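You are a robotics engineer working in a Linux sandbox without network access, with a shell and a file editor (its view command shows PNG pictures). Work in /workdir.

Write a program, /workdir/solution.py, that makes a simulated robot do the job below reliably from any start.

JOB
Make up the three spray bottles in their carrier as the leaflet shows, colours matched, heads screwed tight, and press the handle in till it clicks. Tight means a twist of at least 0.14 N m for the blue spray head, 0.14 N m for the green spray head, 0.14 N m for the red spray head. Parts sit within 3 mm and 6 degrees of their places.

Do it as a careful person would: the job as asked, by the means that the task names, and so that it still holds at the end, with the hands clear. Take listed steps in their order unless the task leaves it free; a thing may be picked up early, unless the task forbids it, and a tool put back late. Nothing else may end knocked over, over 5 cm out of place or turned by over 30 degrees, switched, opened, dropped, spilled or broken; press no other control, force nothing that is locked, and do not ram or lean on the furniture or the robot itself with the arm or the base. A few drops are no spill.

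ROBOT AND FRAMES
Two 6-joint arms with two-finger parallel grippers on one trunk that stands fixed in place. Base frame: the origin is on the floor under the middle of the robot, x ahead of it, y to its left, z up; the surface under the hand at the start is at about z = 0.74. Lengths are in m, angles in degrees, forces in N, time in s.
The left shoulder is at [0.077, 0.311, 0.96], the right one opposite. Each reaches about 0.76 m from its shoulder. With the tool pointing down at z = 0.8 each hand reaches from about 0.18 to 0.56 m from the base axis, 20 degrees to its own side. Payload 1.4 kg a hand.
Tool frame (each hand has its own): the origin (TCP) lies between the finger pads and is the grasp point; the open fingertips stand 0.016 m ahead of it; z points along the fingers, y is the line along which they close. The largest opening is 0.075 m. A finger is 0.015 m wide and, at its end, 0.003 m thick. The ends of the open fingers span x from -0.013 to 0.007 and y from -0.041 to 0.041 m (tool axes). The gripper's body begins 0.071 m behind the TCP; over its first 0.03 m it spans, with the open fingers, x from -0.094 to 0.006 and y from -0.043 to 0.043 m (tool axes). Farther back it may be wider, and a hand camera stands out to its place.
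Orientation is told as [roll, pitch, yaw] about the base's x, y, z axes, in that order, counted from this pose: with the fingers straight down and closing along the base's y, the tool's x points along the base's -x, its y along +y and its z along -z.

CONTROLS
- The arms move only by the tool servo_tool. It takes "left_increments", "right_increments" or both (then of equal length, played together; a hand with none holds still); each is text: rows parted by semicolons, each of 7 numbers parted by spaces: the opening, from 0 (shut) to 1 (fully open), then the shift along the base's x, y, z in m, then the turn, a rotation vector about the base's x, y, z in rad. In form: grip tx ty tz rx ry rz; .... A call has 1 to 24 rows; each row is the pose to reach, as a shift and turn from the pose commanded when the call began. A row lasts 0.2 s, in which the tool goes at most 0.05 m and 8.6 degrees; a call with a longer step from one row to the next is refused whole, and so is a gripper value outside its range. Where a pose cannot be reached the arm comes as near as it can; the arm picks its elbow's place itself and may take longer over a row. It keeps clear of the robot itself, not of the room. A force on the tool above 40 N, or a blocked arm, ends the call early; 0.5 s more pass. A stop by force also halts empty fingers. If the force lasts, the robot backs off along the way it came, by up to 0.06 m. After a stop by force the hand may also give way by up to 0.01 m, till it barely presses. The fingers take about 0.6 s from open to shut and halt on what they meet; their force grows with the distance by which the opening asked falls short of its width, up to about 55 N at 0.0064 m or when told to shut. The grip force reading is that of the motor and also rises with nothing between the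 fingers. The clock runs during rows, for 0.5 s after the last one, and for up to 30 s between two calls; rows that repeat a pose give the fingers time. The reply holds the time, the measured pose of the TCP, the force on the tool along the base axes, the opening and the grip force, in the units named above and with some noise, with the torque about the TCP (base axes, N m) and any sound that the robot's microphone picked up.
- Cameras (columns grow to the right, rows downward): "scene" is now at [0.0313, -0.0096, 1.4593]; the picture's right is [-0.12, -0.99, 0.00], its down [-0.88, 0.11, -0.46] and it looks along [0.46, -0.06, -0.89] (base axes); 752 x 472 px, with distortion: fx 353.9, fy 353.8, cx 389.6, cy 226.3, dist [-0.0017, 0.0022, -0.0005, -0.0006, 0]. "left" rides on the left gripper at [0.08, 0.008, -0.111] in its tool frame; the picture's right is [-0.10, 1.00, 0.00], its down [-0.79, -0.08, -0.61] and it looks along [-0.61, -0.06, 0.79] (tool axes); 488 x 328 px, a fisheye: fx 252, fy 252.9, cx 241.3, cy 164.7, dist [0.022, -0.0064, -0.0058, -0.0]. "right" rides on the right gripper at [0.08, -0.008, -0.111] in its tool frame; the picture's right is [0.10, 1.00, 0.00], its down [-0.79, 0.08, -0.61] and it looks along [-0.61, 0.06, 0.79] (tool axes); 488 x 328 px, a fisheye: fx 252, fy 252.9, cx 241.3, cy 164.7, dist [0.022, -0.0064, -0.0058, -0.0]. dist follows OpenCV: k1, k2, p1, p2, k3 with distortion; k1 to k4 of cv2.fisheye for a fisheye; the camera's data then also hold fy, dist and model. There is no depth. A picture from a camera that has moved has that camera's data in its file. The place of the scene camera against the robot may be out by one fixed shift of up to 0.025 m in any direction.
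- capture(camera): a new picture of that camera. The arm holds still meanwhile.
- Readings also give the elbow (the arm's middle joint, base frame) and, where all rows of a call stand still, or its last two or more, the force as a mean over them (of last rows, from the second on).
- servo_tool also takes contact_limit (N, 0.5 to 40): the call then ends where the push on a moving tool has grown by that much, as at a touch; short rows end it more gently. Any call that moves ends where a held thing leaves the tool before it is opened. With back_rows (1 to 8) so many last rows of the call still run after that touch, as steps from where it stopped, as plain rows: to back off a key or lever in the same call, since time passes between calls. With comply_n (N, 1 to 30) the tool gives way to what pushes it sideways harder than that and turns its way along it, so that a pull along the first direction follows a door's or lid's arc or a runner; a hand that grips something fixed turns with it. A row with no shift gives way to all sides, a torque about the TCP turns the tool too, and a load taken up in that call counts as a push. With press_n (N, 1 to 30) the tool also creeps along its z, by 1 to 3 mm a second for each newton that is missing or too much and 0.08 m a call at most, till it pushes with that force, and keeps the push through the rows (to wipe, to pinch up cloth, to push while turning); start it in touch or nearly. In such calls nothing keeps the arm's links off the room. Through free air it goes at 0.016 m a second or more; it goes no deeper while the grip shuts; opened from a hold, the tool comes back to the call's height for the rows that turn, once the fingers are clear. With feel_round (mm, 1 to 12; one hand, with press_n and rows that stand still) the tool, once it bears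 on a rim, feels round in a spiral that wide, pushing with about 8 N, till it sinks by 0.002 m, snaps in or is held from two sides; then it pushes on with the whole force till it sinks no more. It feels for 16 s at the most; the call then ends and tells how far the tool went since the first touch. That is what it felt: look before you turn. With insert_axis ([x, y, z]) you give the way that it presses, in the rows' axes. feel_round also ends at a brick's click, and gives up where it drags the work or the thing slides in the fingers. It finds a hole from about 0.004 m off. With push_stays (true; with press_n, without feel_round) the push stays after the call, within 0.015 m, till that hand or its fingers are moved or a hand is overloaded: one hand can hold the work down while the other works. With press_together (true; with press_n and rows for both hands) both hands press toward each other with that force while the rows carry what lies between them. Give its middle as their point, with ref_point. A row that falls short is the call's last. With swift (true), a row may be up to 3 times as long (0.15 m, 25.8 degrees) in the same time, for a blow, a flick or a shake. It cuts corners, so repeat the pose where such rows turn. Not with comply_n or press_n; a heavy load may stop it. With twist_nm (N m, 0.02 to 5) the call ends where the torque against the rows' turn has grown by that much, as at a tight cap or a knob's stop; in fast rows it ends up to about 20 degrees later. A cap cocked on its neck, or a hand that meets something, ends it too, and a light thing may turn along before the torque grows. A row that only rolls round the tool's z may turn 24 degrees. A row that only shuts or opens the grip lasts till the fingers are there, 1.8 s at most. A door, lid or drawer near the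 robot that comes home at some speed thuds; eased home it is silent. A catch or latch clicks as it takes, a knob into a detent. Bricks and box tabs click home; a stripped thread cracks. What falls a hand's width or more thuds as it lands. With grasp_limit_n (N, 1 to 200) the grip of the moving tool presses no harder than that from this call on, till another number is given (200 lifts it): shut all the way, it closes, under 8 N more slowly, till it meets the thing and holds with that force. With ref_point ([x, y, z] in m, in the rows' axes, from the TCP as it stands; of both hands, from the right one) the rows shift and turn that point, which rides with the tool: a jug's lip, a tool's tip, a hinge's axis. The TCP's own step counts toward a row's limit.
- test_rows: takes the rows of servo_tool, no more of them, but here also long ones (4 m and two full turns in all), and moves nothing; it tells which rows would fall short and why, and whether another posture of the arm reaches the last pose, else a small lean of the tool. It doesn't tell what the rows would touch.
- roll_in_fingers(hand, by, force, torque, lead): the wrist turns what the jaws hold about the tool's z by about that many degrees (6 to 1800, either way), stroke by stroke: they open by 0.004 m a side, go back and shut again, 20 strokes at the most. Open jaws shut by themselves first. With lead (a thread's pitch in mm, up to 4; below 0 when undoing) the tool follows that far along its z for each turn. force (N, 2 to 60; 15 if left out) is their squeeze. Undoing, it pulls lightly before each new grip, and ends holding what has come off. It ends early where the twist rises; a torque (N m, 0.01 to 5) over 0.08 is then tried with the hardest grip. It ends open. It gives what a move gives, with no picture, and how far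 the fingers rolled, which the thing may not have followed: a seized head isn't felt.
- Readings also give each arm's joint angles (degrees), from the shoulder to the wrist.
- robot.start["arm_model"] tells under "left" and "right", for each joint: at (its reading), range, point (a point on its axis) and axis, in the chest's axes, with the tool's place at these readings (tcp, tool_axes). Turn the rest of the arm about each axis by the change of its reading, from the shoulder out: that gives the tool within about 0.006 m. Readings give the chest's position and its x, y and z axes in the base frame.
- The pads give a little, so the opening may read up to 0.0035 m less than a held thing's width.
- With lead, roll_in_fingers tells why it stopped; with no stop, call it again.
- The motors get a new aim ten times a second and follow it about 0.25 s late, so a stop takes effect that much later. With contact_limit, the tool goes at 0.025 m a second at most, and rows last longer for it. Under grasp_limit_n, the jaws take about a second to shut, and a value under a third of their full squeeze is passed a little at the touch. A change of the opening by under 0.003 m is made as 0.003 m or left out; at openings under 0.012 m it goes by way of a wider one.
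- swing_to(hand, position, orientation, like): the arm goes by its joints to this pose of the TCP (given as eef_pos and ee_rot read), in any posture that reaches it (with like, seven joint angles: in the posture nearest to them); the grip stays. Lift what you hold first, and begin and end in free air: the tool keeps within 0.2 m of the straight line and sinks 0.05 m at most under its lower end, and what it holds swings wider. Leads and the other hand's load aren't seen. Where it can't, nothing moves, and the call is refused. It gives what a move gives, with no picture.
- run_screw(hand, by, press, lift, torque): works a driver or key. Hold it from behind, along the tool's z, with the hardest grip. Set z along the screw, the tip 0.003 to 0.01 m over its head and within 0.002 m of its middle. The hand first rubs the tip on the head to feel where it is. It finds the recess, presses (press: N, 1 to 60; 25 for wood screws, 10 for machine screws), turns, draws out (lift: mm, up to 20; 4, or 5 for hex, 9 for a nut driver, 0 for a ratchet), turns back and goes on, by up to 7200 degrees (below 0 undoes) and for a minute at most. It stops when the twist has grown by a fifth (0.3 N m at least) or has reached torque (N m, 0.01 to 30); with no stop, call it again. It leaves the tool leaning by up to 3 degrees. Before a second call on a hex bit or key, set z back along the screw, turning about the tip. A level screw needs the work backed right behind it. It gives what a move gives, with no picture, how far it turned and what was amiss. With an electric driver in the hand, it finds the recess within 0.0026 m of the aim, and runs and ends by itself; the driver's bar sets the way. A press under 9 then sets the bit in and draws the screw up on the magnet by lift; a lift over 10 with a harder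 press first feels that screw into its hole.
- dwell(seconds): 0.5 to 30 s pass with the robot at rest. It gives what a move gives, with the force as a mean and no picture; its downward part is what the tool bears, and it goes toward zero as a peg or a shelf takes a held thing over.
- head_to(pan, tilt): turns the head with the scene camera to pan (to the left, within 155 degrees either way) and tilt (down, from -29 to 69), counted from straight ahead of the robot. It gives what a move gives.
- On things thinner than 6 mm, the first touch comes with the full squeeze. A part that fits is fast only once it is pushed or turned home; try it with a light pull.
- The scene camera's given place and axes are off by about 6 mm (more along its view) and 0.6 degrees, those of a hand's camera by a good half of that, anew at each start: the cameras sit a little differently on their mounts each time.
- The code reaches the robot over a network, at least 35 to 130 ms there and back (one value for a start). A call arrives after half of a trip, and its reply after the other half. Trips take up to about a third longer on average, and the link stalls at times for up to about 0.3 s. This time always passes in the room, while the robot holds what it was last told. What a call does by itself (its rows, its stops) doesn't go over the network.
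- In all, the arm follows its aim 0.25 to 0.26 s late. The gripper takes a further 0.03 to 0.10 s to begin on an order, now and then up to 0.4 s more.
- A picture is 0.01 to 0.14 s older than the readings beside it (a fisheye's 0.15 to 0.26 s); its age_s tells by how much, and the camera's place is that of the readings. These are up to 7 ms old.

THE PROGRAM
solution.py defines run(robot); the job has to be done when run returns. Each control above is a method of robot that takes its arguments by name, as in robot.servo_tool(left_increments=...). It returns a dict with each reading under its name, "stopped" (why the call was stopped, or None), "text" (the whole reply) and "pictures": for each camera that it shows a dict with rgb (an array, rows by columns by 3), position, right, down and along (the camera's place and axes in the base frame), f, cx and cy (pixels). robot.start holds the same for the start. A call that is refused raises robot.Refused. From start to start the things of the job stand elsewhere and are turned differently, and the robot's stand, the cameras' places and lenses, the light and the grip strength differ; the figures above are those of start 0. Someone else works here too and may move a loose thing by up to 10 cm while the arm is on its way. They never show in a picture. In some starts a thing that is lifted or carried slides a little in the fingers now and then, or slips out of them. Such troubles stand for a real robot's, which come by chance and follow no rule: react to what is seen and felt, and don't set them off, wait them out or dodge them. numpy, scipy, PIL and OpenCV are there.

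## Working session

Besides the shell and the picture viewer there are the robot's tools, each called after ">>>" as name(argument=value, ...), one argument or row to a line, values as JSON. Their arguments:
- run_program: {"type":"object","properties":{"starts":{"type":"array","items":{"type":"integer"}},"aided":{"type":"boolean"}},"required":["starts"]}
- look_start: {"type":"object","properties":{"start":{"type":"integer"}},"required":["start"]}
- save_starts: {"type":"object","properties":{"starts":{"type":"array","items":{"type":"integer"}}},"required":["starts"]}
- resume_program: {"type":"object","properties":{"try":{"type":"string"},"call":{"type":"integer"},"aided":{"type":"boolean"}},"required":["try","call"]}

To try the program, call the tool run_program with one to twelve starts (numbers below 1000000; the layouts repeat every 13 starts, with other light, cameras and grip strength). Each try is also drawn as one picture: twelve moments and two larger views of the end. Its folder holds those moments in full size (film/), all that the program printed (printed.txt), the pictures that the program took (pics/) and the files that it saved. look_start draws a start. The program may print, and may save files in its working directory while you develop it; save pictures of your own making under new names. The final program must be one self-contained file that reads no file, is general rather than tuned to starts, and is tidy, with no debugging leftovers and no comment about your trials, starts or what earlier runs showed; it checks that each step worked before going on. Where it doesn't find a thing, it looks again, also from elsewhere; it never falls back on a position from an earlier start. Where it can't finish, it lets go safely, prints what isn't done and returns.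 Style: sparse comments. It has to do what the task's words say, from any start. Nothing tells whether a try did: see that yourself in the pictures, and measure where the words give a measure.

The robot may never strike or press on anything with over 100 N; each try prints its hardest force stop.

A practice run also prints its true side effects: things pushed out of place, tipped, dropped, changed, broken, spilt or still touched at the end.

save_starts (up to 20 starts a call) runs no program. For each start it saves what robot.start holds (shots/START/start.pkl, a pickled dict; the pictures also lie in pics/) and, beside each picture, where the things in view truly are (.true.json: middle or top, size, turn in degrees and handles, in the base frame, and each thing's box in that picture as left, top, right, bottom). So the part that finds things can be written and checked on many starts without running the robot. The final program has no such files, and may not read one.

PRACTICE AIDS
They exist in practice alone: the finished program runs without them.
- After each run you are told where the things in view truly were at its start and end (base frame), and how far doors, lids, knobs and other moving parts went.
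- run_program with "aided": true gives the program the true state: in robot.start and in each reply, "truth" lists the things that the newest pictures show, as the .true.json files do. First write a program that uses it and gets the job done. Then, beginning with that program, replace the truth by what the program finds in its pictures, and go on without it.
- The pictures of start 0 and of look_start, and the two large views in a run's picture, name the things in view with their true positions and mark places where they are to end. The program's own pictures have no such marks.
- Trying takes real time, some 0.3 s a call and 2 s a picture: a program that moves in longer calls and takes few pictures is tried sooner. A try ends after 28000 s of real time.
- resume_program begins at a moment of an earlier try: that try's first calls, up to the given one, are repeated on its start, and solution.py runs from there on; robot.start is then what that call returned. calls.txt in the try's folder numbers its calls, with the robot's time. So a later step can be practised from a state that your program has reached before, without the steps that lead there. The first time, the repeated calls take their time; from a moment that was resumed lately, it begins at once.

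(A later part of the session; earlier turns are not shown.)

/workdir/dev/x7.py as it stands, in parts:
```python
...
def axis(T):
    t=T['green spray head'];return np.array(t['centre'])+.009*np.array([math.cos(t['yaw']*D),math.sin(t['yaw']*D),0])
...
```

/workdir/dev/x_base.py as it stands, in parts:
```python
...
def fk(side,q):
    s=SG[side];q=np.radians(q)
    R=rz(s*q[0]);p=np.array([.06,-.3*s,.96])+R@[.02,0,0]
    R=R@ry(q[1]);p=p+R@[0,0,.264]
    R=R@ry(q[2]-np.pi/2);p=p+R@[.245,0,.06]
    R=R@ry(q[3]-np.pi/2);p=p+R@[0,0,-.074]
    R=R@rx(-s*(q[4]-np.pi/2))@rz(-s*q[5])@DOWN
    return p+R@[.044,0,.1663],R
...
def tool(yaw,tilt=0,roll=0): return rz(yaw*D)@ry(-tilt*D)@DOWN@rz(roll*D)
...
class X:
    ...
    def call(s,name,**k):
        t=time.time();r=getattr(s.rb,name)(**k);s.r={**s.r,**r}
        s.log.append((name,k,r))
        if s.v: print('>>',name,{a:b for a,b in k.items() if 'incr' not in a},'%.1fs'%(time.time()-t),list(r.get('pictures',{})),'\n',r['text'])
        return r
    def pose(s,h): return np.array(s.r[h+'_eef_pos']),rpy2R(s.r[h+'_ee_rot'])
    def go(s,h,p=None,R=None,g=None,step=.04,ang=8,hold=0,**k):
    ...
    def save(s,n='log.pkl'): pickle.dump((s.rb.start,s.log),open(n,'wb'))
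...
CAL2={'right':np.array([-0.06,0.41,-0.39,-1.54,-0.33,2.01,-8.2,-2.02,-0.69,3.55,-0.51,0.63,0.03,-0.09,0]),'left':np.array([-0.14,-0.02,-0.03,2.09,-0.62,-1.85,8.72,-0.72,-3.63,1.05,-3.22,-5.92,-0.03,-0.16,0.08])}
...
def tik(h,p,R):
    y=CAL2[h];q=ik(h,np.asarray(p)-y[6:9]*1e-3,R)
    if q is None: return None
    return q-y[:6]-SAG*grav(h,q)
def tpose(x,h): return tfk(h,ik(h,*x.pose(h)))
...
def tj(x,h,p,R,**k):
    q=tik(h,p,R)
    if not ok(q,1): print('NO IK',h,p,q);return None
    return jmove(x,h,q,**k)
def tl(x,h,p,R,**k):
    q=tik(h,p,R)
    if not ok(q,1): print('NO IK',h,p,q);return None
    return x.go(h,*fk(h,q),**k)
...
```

>>> resume_program(
  try="runs/012_start2",
  call=74,
  aided=true,
)

```text
start 2: the program ran to its end; ended at 220 s after 70 calls; force stops 0; side effects: spray head green is still touched; picture: runs/013_start2/film.png
truly, at the start (base frame, m): bottle carrier middle [0.394, 0.008, 0.769], turned -88.0 degrees; blue spray bottle middle [0.336, 0.415, 0.815], turned 97.0 degrees; blue neck ring middle [0.333, 0.314, 0.754], turned -27.0 degrees; dip tube middle [0.527, 0.339, 0.823], turned -90.0 degrees; green spray bottle middle [0.613, 0.348, 0.815], turned 100.0 degrees; green neck ring middle [0.346, 0.241, 0.754], turned 35.0 degrees; dip tube middle [0.528, 0.279, 0.822], turned -90.0 degrees; red spray bottle middle [0.439, 0.161, 0.815], turned -44.0 degrees; red neck ring middle [0.466, 0.429, 0.752], turned -109.0 degrees; dip tube middle [0.528, 0.219, 0.822], turned -90.0 degrees; blue spray head middle [0.416, -0.274, 0.768], turned 86.0 degrees; green spray head middle [0.37, -0.152, 0.791], turned 0.0 degrees; red spray head middle [0.353, -0.373, 0.761], turned -45.0 degrees; carrying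 handle middle [0.526, -0.191, 0.864], turned -90.0 degrees; drying rack middle [0.381, -0.227, 0.759], turned -90.0 degrees; brown carton right bottom flap middle [0.334, 0.72, 0.744], turned to -0.0 degrees (shut 90.0, open 0.0)
truly, at the end (base frame, m): bottle carrier middle [0.394, 0.008, 0.769], turned -88.0 degrees; blue spray bottle middle [0.336, 0.415, 0.815], turned 97.0 degrees; blue neck ring middle [0.333, 0.314, 0.754], turned -27.0 degrees; green spray bottle middle [0.361, 0.06, 0.822], turned 47.0 degrees; green neck ring middle [0.36, 0.062, 0.865], turned 61.0 degrees; dip tube middle [0.528, 0.279, 0.822], turned -90.0 degrees; red spray bottle middle [0.439, 0.161, 0.815], turned -44.0 degrees; red neck ring middle [0.466, 0.429, 0.752], turned -109.0 degrees; blue spray head middle [0.416, -0.274, 0.768], turned 86.0 degrees; green spray head middle [0.366, 0.072, 0.906], turned -129.0 degrees; red spray head middle [0.353, -0.373, 0.761], turned -45.0 degrees; carrying handle middle [0.526, -0.191, 0.864], turned -90.0 degrees; beige work board middle [0.529, 0.029, 0.744], turned -90.0 degrees; drying rack middle [0.381, -0.227, 0.759], turned -90.0 degrees; tube stand middle [0.528, 0.279, 0.771], turned -90.0 degrees; handle stand middle [0.526, -0.191, 0.764], turned -90.0 degrees
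truly, parts that move: brown carton right bottom flap turns from 90 (shut) to 0 (open) degrees: -0 at the start, -0 to -0 on the way, -0 at the end
5 #2 [0.3602 0.0574 0.9244] 6 F [-0.8, 1.5, 2.0] Tz 0.01   [(0.911, 5.0, 1), (0.821, 55.0, 1), (0.769, -88.0, 0)]
-40 #4 [0.3619 0.0582 0.9239] -39 F [0.7, -0.6, 5.6] Tz -0.01   [(0.91, -41.0, 1), (0.821, 54.0, 1), (0.769, -88.0, 0)]
-85 #6 [0.3621 0.0578 0.9239] -84 F [0.7, -1.1, 4.1] Tz 0.03   [(0.91, -86.0, 0), (0.82, 45.0, 0), (0.769, -88.0, 0)]
-130 #8 [0.3636 0.0577 0.9234] -129 F [1.0, -1.9, 2.6] Tz -0.01   [(0.909, -131.0, 0), (0.821, 43.0, 0), (0.769, -88.0, 0)]
5 #16 [0.3571 0.0562 0.9227] 5 F [-1.4, 1.1, 2.9] Tz 0.0   [(0.909, -175.0, 0), (0.82, 41.0, 0), (0.769, -88.0, 0)]
-40 #18 [0.358  0.0578 0.9228] -40 F [-1.8, 2.6, 2.3] Tz 0.02   [(0.909, 140.0, 1), (0.821, 38.0, 1), (0.769, -88.0, 0)]
-85 #20 [0.3608 0.0592 0.9227] -85 F [1.8, -0.6, 4.0] Tz 0.01   [(0.908, 95.0, 1), (0.821, 35.0, 1), (0.769, -88.0, 0)]
-130 #22 [0.3633 0.0577 0.9224] -130 F [1.9, -0.5, 2.9] Tz 0.05   [(0.908, 50.0, 1), (0.821, 34.0, 1), (0.769, -88.0, 0)]
5 #30 [0.3557 0.0566 0.9206] 5 F [2.3, -0.9, 6.6] Tz 0.02   [(0.907, 6.0, 1), (0.821, 25.0, 1), (0.769, -88.0, 0)]
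-40 #32 [0.3575 0.0582 0.9198] -40 F [-1.5, 1.6, 3.6] Tz 0.06   [(0.907, -39.0, 0), (0.821, 23.0, 0), (0.769, -88.0, 0)]
-85 #34 [0.3613 0.0571 0.9203] -85 F [2.2, -0.5, 4.6] Tz 0.02   [(0.907, -84.0, 2), (0.821, 19.0, 1), (0.769, -88.0, 0)]
-130 #36 [0.3628 0.0552 0.9202] -130 F [0.9, -1.3, 3.7] Tz 0.02   [(0.907, -129.0, 2), (0.821, 17.0, 2), (0.769, -88.0, 0)]
5 #44 [0.3564 0.058  0.9219] 6 F [-0.7, 1.7, 2.6] Tz 0.03   [(0.906, -173.0, 1), (0.821, -2.0, 1), (0.769, -88.0, 0)]
-40 #46 [0.3578 0.0601 0.9216] -39 F [-1.0, 1.2, 3.4] Tz 0.11   [(0.905, 142.0, 0), (0.821, -43.0, 0), (0.769, -88.0, 0)]
-85 #48 [0.3613 0.059  0.922 ] -85 F [-0.1, 1.8, 0.2] Tz 0.02   [(0.906, 97.0, 1), (0.821, -89.0, 1), (0.769, -88.0, 0)]
-130 #50 [0.3628 0.0564 0.9224] -130 F [0.5, -0.3, 3.4] Tz 0.04   [(0.906, 52.0, 2), (0.821, -133.0, 2), (0.769, -88.0, 0)]
5 #58 [0.3557 0.0584 0.9235] 5 F [-1.0, 0.7, 4.4] Tz 0.05   [(0.906, 8.0, 1), (0.821, -176.0, 1), (0.769, -88.0, 0)]
-40 #60 [0.3588 0.0592 0.9233] -40 F [-0.4, 2.1, 2.3] Tz 0.03   [(0.905, -37.0, 0), (0.821, 140.0, 0), (0.769, -88.0, 0)]
-85 #62 [0.3612 0.058  0.9239] -85 F [0.5, 1.1, 3.7] Tz 0.06   [(0.906, -82.0, 1), (0.821, 95.0, 1), (0.769, -88.0, 0)]
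-130 #64 [0.3618 0.0553 0.9245] -130 F [0.5, 0.0, 2.6] Tz 0.04   [(0.906, -127.0, 2), (0.821, 49.0, 2), (0.769, -88.0, 0)]
```

```bash
cd /workdir; head -9 runs/013*/printed.txt | cut -c1-200
```

```text
5 #2 [0.3602 0.0574 0.9244] 6 F [-0.8, 1.5, 2.0] Tz 0.01   [(0.911, 5.0, 1), (0.821, 55.0, 1), (0.769, -88.0, 0)]
-40 #4 [0.3619 0.0582 0.9239] -39 F [0.7, -0.6, 5.6] Tz -0.01   [(0.91, -41.0, 1), (0.821, 54.0, 1), (0.769, -88.0, 0)]
-85 #6 [0.3621 0.0578 0.9239] -84 F [0.7, -1.1, 4.1] Tz 0.03   [(0.91, -86.0, 0), (0.82, 45.0, 0), (0.769, -88.0, 0)]
-130 #8 [0.3636 0.0577 0.9234] -129 F [1.0, -1.9, 2.6] Tz -0.01   [(0.909, -131.0, 0), (0.821, 43.0, 0), (0.769, -88.0, 0)]
5 #16 [0.3571 0.0562 0.9227] 5 F [-1.4, 1.1, 2.9] Tz 0.0   [(0.909, -175.0, 0), (0.82, 41.0, 0), (0.769, -88.0, 0)]
-40 #18 [0.358  0.0578 0.9228] -40 F [-1.8, 2.6, 2.3] Tz 0.02   [(0.909, 140.0, 1), (0.821, 38.0, 1), (0.769, -88.0, 0)]
-85 #20 [0.3608 0.0592 0.9227] -85 F [1.8, -0.6, 4.0] Tz 0.01   [(0.908, 95.0, 1), (0.821, 35.0, 1), (0.769, -88.0, 0)]
-130 #22 [0.3633 0.0577 0.9224] -130 F [1.9, -0.5, 2.9] Tz 0.05   [(0.908, 50.0, 1), (0.821, 34.0, 1), (0.769, -88.0, 0)]
5 #30 [0.3557 0.0566 0.9206] 5 F [2.3, -0.9, 6.6] Tz 0.02   [(0.907, 6.0, 1), (0.821, 25.0, 1), (0.769, -88.0, 0)]
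```

```bash
cd /workdir
cat > dev/x10.py <<'E'
h='left';up=np.array([0,0,1.])
def st(x,tag,cam='right'):
    r=x.log[-1][2];p,R=tpose(x,h);T={t['name']:t for t in x.call('capture',camera=cam)['truth']}
    print(tag,'#%d'%len(x.log),p,'F',r[h+'_force'],'Tz',r[h+'_ft_torque'][2],r.get('heard',''),(r['stopped'] or '')[:20],[(T[n]['centre'][2],T[n]['yaw'],T[n]['tilt']) for n in ('green spray head','green spray bottle') if n in T],T['bottle carrier']['centre'][:2],T['bottle carrier']['yaw']);return T
def path(x,h,P,**k):
    p0,R0=x.cmd[h];C=[fk(h,tik(h,p,R)) for p,R in P]
    rows=[[x.g[h],*(p-p0),*Ro.from_matrix(R@R0.T).as_rotvec()] for p,R in C]
    r=x.call('servo_tool',**{h+'_increments':';'.join(' '.join('%.5f'%v for v in row) for row in rows)},**k)
    x.cmd[h]=x.pose(h) if r['stopped'] else C[-1];return r
E
cat > dev/x11.py <<'E'
def run(robot):
    x=X(robot);w=np.array([.363,.0575,.92])
    x.go(h,g=.6,hold=2);tl(x,h,w+up*.05,tool(50,0));R=tool(-38,35);tj(x,h,w+up*.06,R,g=0)
    def at(a): return w+.04*np.array([math.cos(a*D),math.sin(a*D),0])-R[:,2]*.014
    a=280;tl(x,h,at(a)+up*.04,R);tl(x,h,at(a),R);st(x,a)
    for k in range(16):
        r=path(x,h,[(at(a-10*i),R) for i in range(1,7)],contact_limit=4);a-=60;st(x,a)
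        if r['stopped']: break
    x.save()
E
cat dev/x_base.py dev/x10.py dev/x11.py > solution.py
```

```text
(no output)
```

>>> resume_program(
  try="runs/012_start2",
  call=74,
  aided=true,
)

```text
start 2: the program ran to its end; ended at 124 s after 18 calls; force stops 0; side effects: spray head green is still touched; picture: runs/014_start2/film.png
truly, at the start (base frame, m): bottle carrier middle [0.394, 0.008, 0.769], turned -88.0 degrees; blue spray bottle middle [0.336, 0.415, 0.815], turned 97.0 degrees; blue neck ring middle [0.333, 0.314, 0.754], turned -27.0 degrees; dip tube middle [0.527, 0.339, 0.823], turned -90.0 degrees; green spray bottle middle [0.613, 0.348, 0.815], turned 100.0 degrees; green neck ring middle [0.346, 0.241, 0.754], turned 35.0 degrees; dip tube middle [0.528, 0.279, 0.822], turned -90.0 degrees; red spray bottle middle [0.439, 0.161, 0.815], turned -44.0 degrees; red neck ring middle [0.466, 0.429, 0.752], turned -109.0 degrees; dip tube middle [0.528, 0.219, 0.822], turned -90.0 degrees; blue spray head middle [0.416, -0.274, 0.768], turned 86.0 degrees; green spray head middle [0.37, -0.152, 0.791], turned 0.0 degrees; red spray head middle [0.353, -0.373, 0.761], turned -45.0 degrees; carrying handle middle [0.526, -0.191, 0.864], turned -90.0 degrees; drying rack middle [0.381, -0.227, 0.759], turned -90.0 degrees; brown carton right bottom flap middle [0.334, 0.72, 0.744], turned to -0.0 degrees (shut 90.0, open 0.0)
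truly, at the end (base frame, m): bottle carrier middle [0.393, 0.008, 0.769], turned -88.0 degrees; blue spray bottle middle [0.336, 0.415, 0.815], turned 97.0 degrees; blue neck ring middle [0.333, 0.314, 0.754], turned -27.0 degrees; green spray bottle middle [0.361, 0.053, 0.822], turned 47.0 degrees; green neck ring middle [0.36, 0.049, 0.866], turned 61.0 degrees; red spray bottle middle [0.439, 0.161, 0.815], turned -44.0 degrees; red neck ring middle [0.466, 0.429, 0.752], turned -109.0 degrees; blue spray head middle [0.416, -0.274, 0.768], turned 86.0 degrees; green spray head middle [0.369, 0.039, 0.909], turned 143.0 degrees; carrying handle middle [0.526, -0.191, 0.864], turned -90.0 degrees; beige work board middle [0.529, 0.029, 0.744], turned -90.0 degrees; drying rack middle [0.381, -0.227, 0.759], turned -90.0 degrees; spray bottle leaflet middle [0.693, 0.06, 0.882], turned -90.0 degrees; tube stand middle [0.528, 0.279, 0.771], turned -90.0 degrees; handle stand middle [0.526, -0.191, 0.764], turned -90.0 degrees
truly, parts that move: brown carton right bottom flap turns from 90 (shut) to 0 (open) degrees: -0 at the start, -0 to -0 on the way, -0 at the end
280 #6 [0.3629 0.0244 0.9334] F [1.4, 0.5, 0.0] Tz -0.02   [(0.911, 48.0, 0), (0.821, 59.0, 0)] [0.394, 0.008] -88.0
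220 #8 [0.3301 0.0354 0.933 ] F [1.3, -1.4, 2.1] Tz 0.0   [(0.911, 9.0, 4), (0.822, 57.0, 4)] [0.394, 0.008] -88.0
160 #10 [0.3215 0.0758 0.9321] F [0.0, -1.1, -0.7] Tz 0.02   [(0.911, -34.0, 4), (0.822, 54.0, 4)] [0.394, 0.008] -88.0
100 #12 [0.3493 0.1022 0.9308] F [-1.9, -0.5, -0.1] Tz 0.0   [(0.911, -88.0, 5), (0.822, 50.0, 5)] [0.394, 0.008] -88.0
40 #14 [0.3852 0.0921 0.9303] F [-1.7, 2.3, -0.4] Tz -0.02   [(0.91, -140.0, 4), (0.822, 46.0, 4)] [0.394, 0.008] -88.0
-20 #16 [0.3937 0.0543 0.9304] F [-1.5, 1.1, -0.2] Tz -0.02   [(0.91, 168.0, 5), (0.822, 47.0, 5)] [0.394, 0.008] -88.0
-80 #18 [0.387  0.042  0.9308] F [0.6, 0.5, 0.1] Tz -0.01  stopped in row 4 (le [(0.909, 143.0, 5), (0.822, 47.0, 5)] [0.393, 0.008] -88.0
```

```bash
cd /workdir; ls; wc -l dev/*.py
```

```text
dev
pics
runs
shots
solution.py
start0
v
   10 dev/err.py
    8 dev/gn.py
   44 dev/kfit.py
   20 dev/kfit2.py
   22 dev/kin0.py
   62 dev/lm.py
   18 dev/ortho.py
   93 dev/sfm.py
   17 dev/util.py
   17 dev/x1.py
    9 dev/x10.py
    9 dev/x11.py
   30 dev/x2.py
   32 dev/x3.py
   23 dev/x4.py
   24 dev/x5.py
   22 dev/x6.py
   17 dev/x7.py
   41 dev/x8.py
   15 dev/x9.py
  124 dev/x_base.py
  657 total
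```

```bash
cd /workdir; cat dev/x_base.py; cat dev/x10.py; cat dev/x11.py
```

```text
import numpy as np, pickle, time, math
from scipy.spatial.transform import Rotation as Ro
np.set_printoptions(precision=4, suppress=True, linewidth=160)
DOWN=np.diag([-1.,1.,-1.])
def rx(a): c,s=math.cos(a),math.sin(a); return np.array([[1,0,0],[0,c,-s],[0,s,c]])
def ry(a): c,s=math.cos(a),math.sin(a); return np.array([[c,0,s],[0,1,0],[-s,0,c]])
def rz(a): c,s=math.cos(a),math.sin(a); return np.array([[c,-s,0],[s,c,0],[0,0,1]])
D=math.pi/180
SG={'right':1,'left':-1}
LO=np.array([-148,-88,2,-88,2,-118.]);HI=np.array([173,118,175,88,178,118.])
def fk(side,q):
    s=SG[side];q=np.radians(q)
    R=rz(s*q[0]);p=np.array([.06,-.3*s,.96])+R@[.02,0,0]
    R=R@ry(q[1]);p=p+R@[0,0,.264]
    R=R@ry(q[2]-np.pi/2);p=p+R@[.245,0,.06]
    R=R@ry(q[3]-np.pi/2);p=p+R@[0,0,-.074]
    R=R@rx(-s*(q[4]-np.pi/2))@rz(-s*q[5])@DOWN
    return p+R@[.044,0,.1663],R
def ik(side,p,R):
    s=SG[side];W=np.asarray(p)-R@[.044,0,.1663]-[.06,-.3*s,.96]
    a1=math.atan2(W[1],W[0]);M=rz(-a1)@R@DOWN
    phi,b,c=Ro.from_matrix(M).as_euler('YXZ')
    r=math.hypot(W[0],W[1])-.02+.074*math.sin(phi);h=W[2]+.074*math.cos(phi)
    L1,L2=.264,math.hypot(.245,.06);d=math.hypot(r,h)
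    cc=(d*d-L1*L1-L2*L2)/(2*L1*L2)
    if abs(cc)>1: return None
    e=math.acos(cc);q2=math.atan2(r,h)-math.atan2(L2*math.sin(e),L1+L2*math.cos(e));q3=e+math.atan2(.06,.245)
    q=np.degrees([s*a1,q2,q3,phi+np.pi-q2-q3,np.pi/2-s*b,-s*c])
    return q
def ok(q,m=2): return q is not None and (q>LO+m).all() and (q<HI-m).all()
def rpy2R(e): return Ro.from_euler('xyz',e,degrees=True).as_matrix()@DOWN
def R2rpy(R): return Ro.from_matrix(R@DOWN).as_euler('xyz',degrees=True)
def tool(yaw,tilt=0,roll=0): return rz(yaw*D)@ry(-tilt*D)@DOWN@rz(roll*D)
def joints(r,side): return np.delete(np.array(r[side+'_joint angles']),2)
class X:
    def __init__(s,robot,verbose=False):
        s.rb=robot;s.r=robot.start if 't' in robot.start else robot.dwell(seconds=.5);s.log=[];s.v=verbose
        s.cmd={h:(np.array(s.r[h+'_eef_pos']),rpy2R(s.r[h+'_ee_rot'])) for h in SG}
        s.g={h:0 if s.r[h+'_grip_force']>3 else min(1,s.r[h+'_opening']/.075) for h in SG}
    def call(s,name,**k):
        t=time.time();r=getattr(s.rb,name)(**k);s.r={**s.r,**r}
        s.log.append((name,k,r))
        if s.v: print('>>',name,{a:b for a,b in k.items() if 'incr' not in a},'%.1fs'%(time.time()-t),list(r.get('pictures',{})),'\n',r['text'])
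        return r
    def pose(s,h): return np.array(s.r[h+'_eef_pos']),rpy2R(s.r[h+'_ee_rot'])
    def go(s,h,p=None,R=None,g=None,step=.04,ang=8,hold=0,**k):
        p0,R0=s.cmd[h];p=p0 if p is None else np.asarray(p,float);R=R0 if R is None else R
        if g is not None: s.g[h]=g
        w=Ro.from_matrix(R@R0.T).as_rotvec();n=max(1,math.ceil(max(np.linalg.norm(p-p0)/step,np.linalg.norm(w)/D/ang)))
        if n+hold>24:
            s.go(h,(p+p0)/2,Ro.from_rotvec(w/2).as_matrix()@R0,step=step,ang=ang,**k);return s.go(h,p,R,step=step,ang=ang,hold=hold,**k)
        rows=[[s.g[h],*((p-p0)*min(1,i/n)),*(w*min(1,i/n))] for i in range(1,n+hold+1)]
        r=s.call('servo_tool',**{h+'_increments':';'.join(' '.join('%.5f'%v for v in row) for row in rows)},**k)
        s.cmd[h]=(p,R)
        if r['stopped']: s.cmd[h]=s.pose(h)
        return r
    def swing(s,h,p,R):
        q=ik(h,p,R)
        if not ok(q): print('no ik',h,p,q);return None
        r=s.call('swing_to',hand=h,position=[float(v) for v in p],orientation=[float(v) for v in R2rpy(R)],like=[float(v) for v in np.insert(q,2,0)])
        s.cmd[h]=(np.asarray(p,float),R);return r
    def save(s,n='log.pkl'): pickle.dump((s.rb.start,s.log),open(n,'wb'))
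def jmove(x,h,q1,hold=2,g=None):
    p0,R0=x.cmd[h];q0=ik(h,p0,R0)
    if g is not None: x.g[h]=g
    n=1
    while True:
        P=[fk(h,q0+(q1-q0)*i/n) for i in range(n+1)]
        if all(np.linalg.norm(a[0]-b[0])<.045 and Ro.from_matrix(a[1]@b[1].T).magnitude()<8*D for a,b in zip(P,P[1:])): break
        n+=1
    P=P[1:]+[P[-1]]*hold
    while P:
        C,P=P[:20],P[20:];p0,R0=x.cmd[h]
        rows=[[x.g[h],*(p-p0),*Ro.from_matrix(R@R0.T).as_rotvec()] for p,R in C]
        r=x.call('servo_tool',**{h+'_increments':';'.join(' '.join('%.5f'%v for v in row) for row in rows)})
        x.cmd[h]=C[-1]
        odd=[k for k in r if 'reach' in k or 'clear' in k]
        if r['stopped'] or odd:
            print('STOP',r['stopped'],[(k,r[k]) for k in odd]);x.cmd[h]=x.pose(h);break
    return r
HULL=np.array([[0,.045,.018],[0,-.045,.018],[-.1,.06,-.07],[-.1,-.06,-.07],[.1,0,-.10],[.1,0,-.14],[-.09,0,-.2],[0,0,-.2]])
def chain(side,q):
    s=SG[side];q=np.radians(q);A=[];P=[]
    p=np.array([.06,-.3*s,.96]);A.append([0,0,s]);P.append(p)
    R=rz(s*q[0]);p=p+R@[.02,0,0];A.append(R[:,1]);P.append(p)
    R=R@ry(q[1]);p=p+R@[0,0,.264];A.append(R[:,1]);P.append(p)
    R=R@ry(q[2]-np.pi/2);p=p+R@[.245,0,.06];A.append(R[:,1]);P.append(p)
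    R=R@ry(q[3]-np.pi/2);p=p+R@[0,0,-.074];A.append(-s*R[:,0]);P.append(p)
    R=R@rx(-s*(q[4]-np.pi/2));A.append(-s*R[:,2]);P.append(p)
    R=R@rz(-s*q[5])@DOWN
    return np.array(A,float),np.array(P),p+R@[.044,0,.1663],R
def grav(side,q):
    A,P,p,R=chain(side,q)
    M=[(1,1.4,(P[1]+P[2])/2),(2,1.0,(P[2]+P[3])/2),(3,.45,(P[3]+P[4])/2),(4,.4,P[4]+R[:,2]*.02),(5,.75,P[4]+R@[.008,0,.08])]
    return np.array([sum(A[j]@np.cross(c-P[j],[0,0,-9.81*m]) for k,m,c in M if k>=j) for j in range(6)])
CAL2={'right':np.array([-0.06,0.41,-0.39,-1.54,-0.33,2.01,-8.2,-2.02,-0.69,3.55,-0.51,0.63,0.03,-0.09,0]),'left':np.array([-0.14,-0.02,-0.03,2.09,-0.62,-1.85,8.72,-0.72,-3.63,1.05,-3.22,-5.92,-0.03,-0.16,0.08])}
SAG=np.array([0,.032,-.007,.381,.206,0])
def tfk(h,q):
    y=CAL2[h];p,R=fk(h,q+y[:6]+SAG*grav(h,q));return p+y[6:9]*1e-3,R
def tik(h,p,R):
    y=CAL2[h];q=ik(h,np.asarray(p)-y[6:9]*1e-3,R)
    if q is None: return None
    return q-y[:6]-SAG*grav(h,q)
def tpose(x,h): return tfk(h,ik(h,*x.pose(h)))
def tcam(h,r,pic):
    p0,R0=np.array(r[h+'_eef_pos']),rpy2R(r[h+'_ee_rot']);p,R=tfk(h,ik(h,p0,R0));y=CAL2[h]
    Rc=np.c_[pic['right'],pic['down'],pic['along']]
    return p+R@(R0.T@(pic['position']-p0)+y[9:12]*1e-3),R@Ro.from_rotvec(y[12:15]*D).as_matrix()@R0.T@Rc
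def tj(x,h,p,R,**k):
    q=tik(h,p,R)
    if not ok(q,1): print('NO IK',h,p,q);return None
    return jmove(x,h,q,**k)
def tl(x,h,p,R,**k):
    q=tik(h,p,R)
    if not ok(q,1): print('NO IK',h,p,q);return None
    return x.go(h,*fk(h,q),**k)
def az(h,p): return math.degrees(math.atan2(p[1]+.3*SG[h],p[0]-.06))
def show(x,h,tag=''):
    r=x.r;p,R=tpose(x,h);print(tag,'#%d t=%.1f'%(len(x.log),r['t']),p,R2rpy(R).round(1),'F',r[h+'_force'],'T',r[h+'_ft_torque'],'open',r[h+'_opening'],r[h+'_grip_force'],{k:v for k,v in x.log[-1][2].items() if v and k not in ('text','truth','pictures','t') and not k.startswith(('left_','right_','chest','head pan')) and 'allow' not in k and not k.startswith('stopped')},(x.log[-1][2]['stopped'] or '')[:70])
def truth(x,*names,cam='scene'):
    r=x.call('capture',camera=cam)
    for t in r['truth']:
        if any(n in t['name'] for n in names): print('    TRUE',t['name'],t['centre'],t.get('yaw'),t.get('tilt'),t.get('foot_top_z'),{k:v for k,v in t.items() if k not in ('name','centre','yaw','tilt','foot_top_z','size','box')})
    return {t['name']:t for t in r['truth']}
h='left';up=np.array([0,0,1.])
def st(x,tag,cam='right'):
    r=x.log[-1][2];p,R=tpose(x,h);T={t['name']:t for t in x.call('capture',camera=cam)['truth']}
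    print(tag,'#%d'%len(x.log),p,'F',r[h+'_force'],'Tz',r[h+'_ft_torque'][2],r.get('heard',''),(r['stopped'] or '')[:20],[(T[n]['centre'][2],T[n]['yaw'],T[n]['tilt']) for n in ('green spray head','green spray bottle') if n in T],T['bottle carrier']['centre'][:2],T['bottle carrier']['yaw']);return T
def path(x,h,P,**k):
    p0,R0=x.cmd[h];C=[fk(h,tik(h,p,R)) for p,R in P]
    rows=[[x.g[h],*(p-p0),*Ro.from_matrix(R@R0.T).as_rotvec()] for p,R in C]
    r=x.call('servo_tool',**{h+'_increments':';'.join(' '.join('%.5f'%v for v in row) for row in rows)},**k)
    x.cmd[h]=x.pose(h) if r['stopped'] else C[-1];return r
def run(robot):
    x=X(robot);w=np.array([.363,.0575,.92])
    x.go(h,g=.6,hold=2);tl(x,h,w+up*.05,tool(50,0));R=tool(-38,35);tj(x,h,w+up*.06,R,g=0)
    def at(a): return w+.04*np.array([math.cos(a*D),math.sin(a*D),0])-R[:,2]*.014
    a=280;tl(x,h,at(a)+up*.04,R);tl(x,h,at(a),R);st(x,a)
    for k in range(16):
        r=path(x,h,[(at(a-10*i),R) for i in range(1,7)],contact_limit=4);a-=60;st(x,a)
        if r['stopped']: break
    x.save()
```

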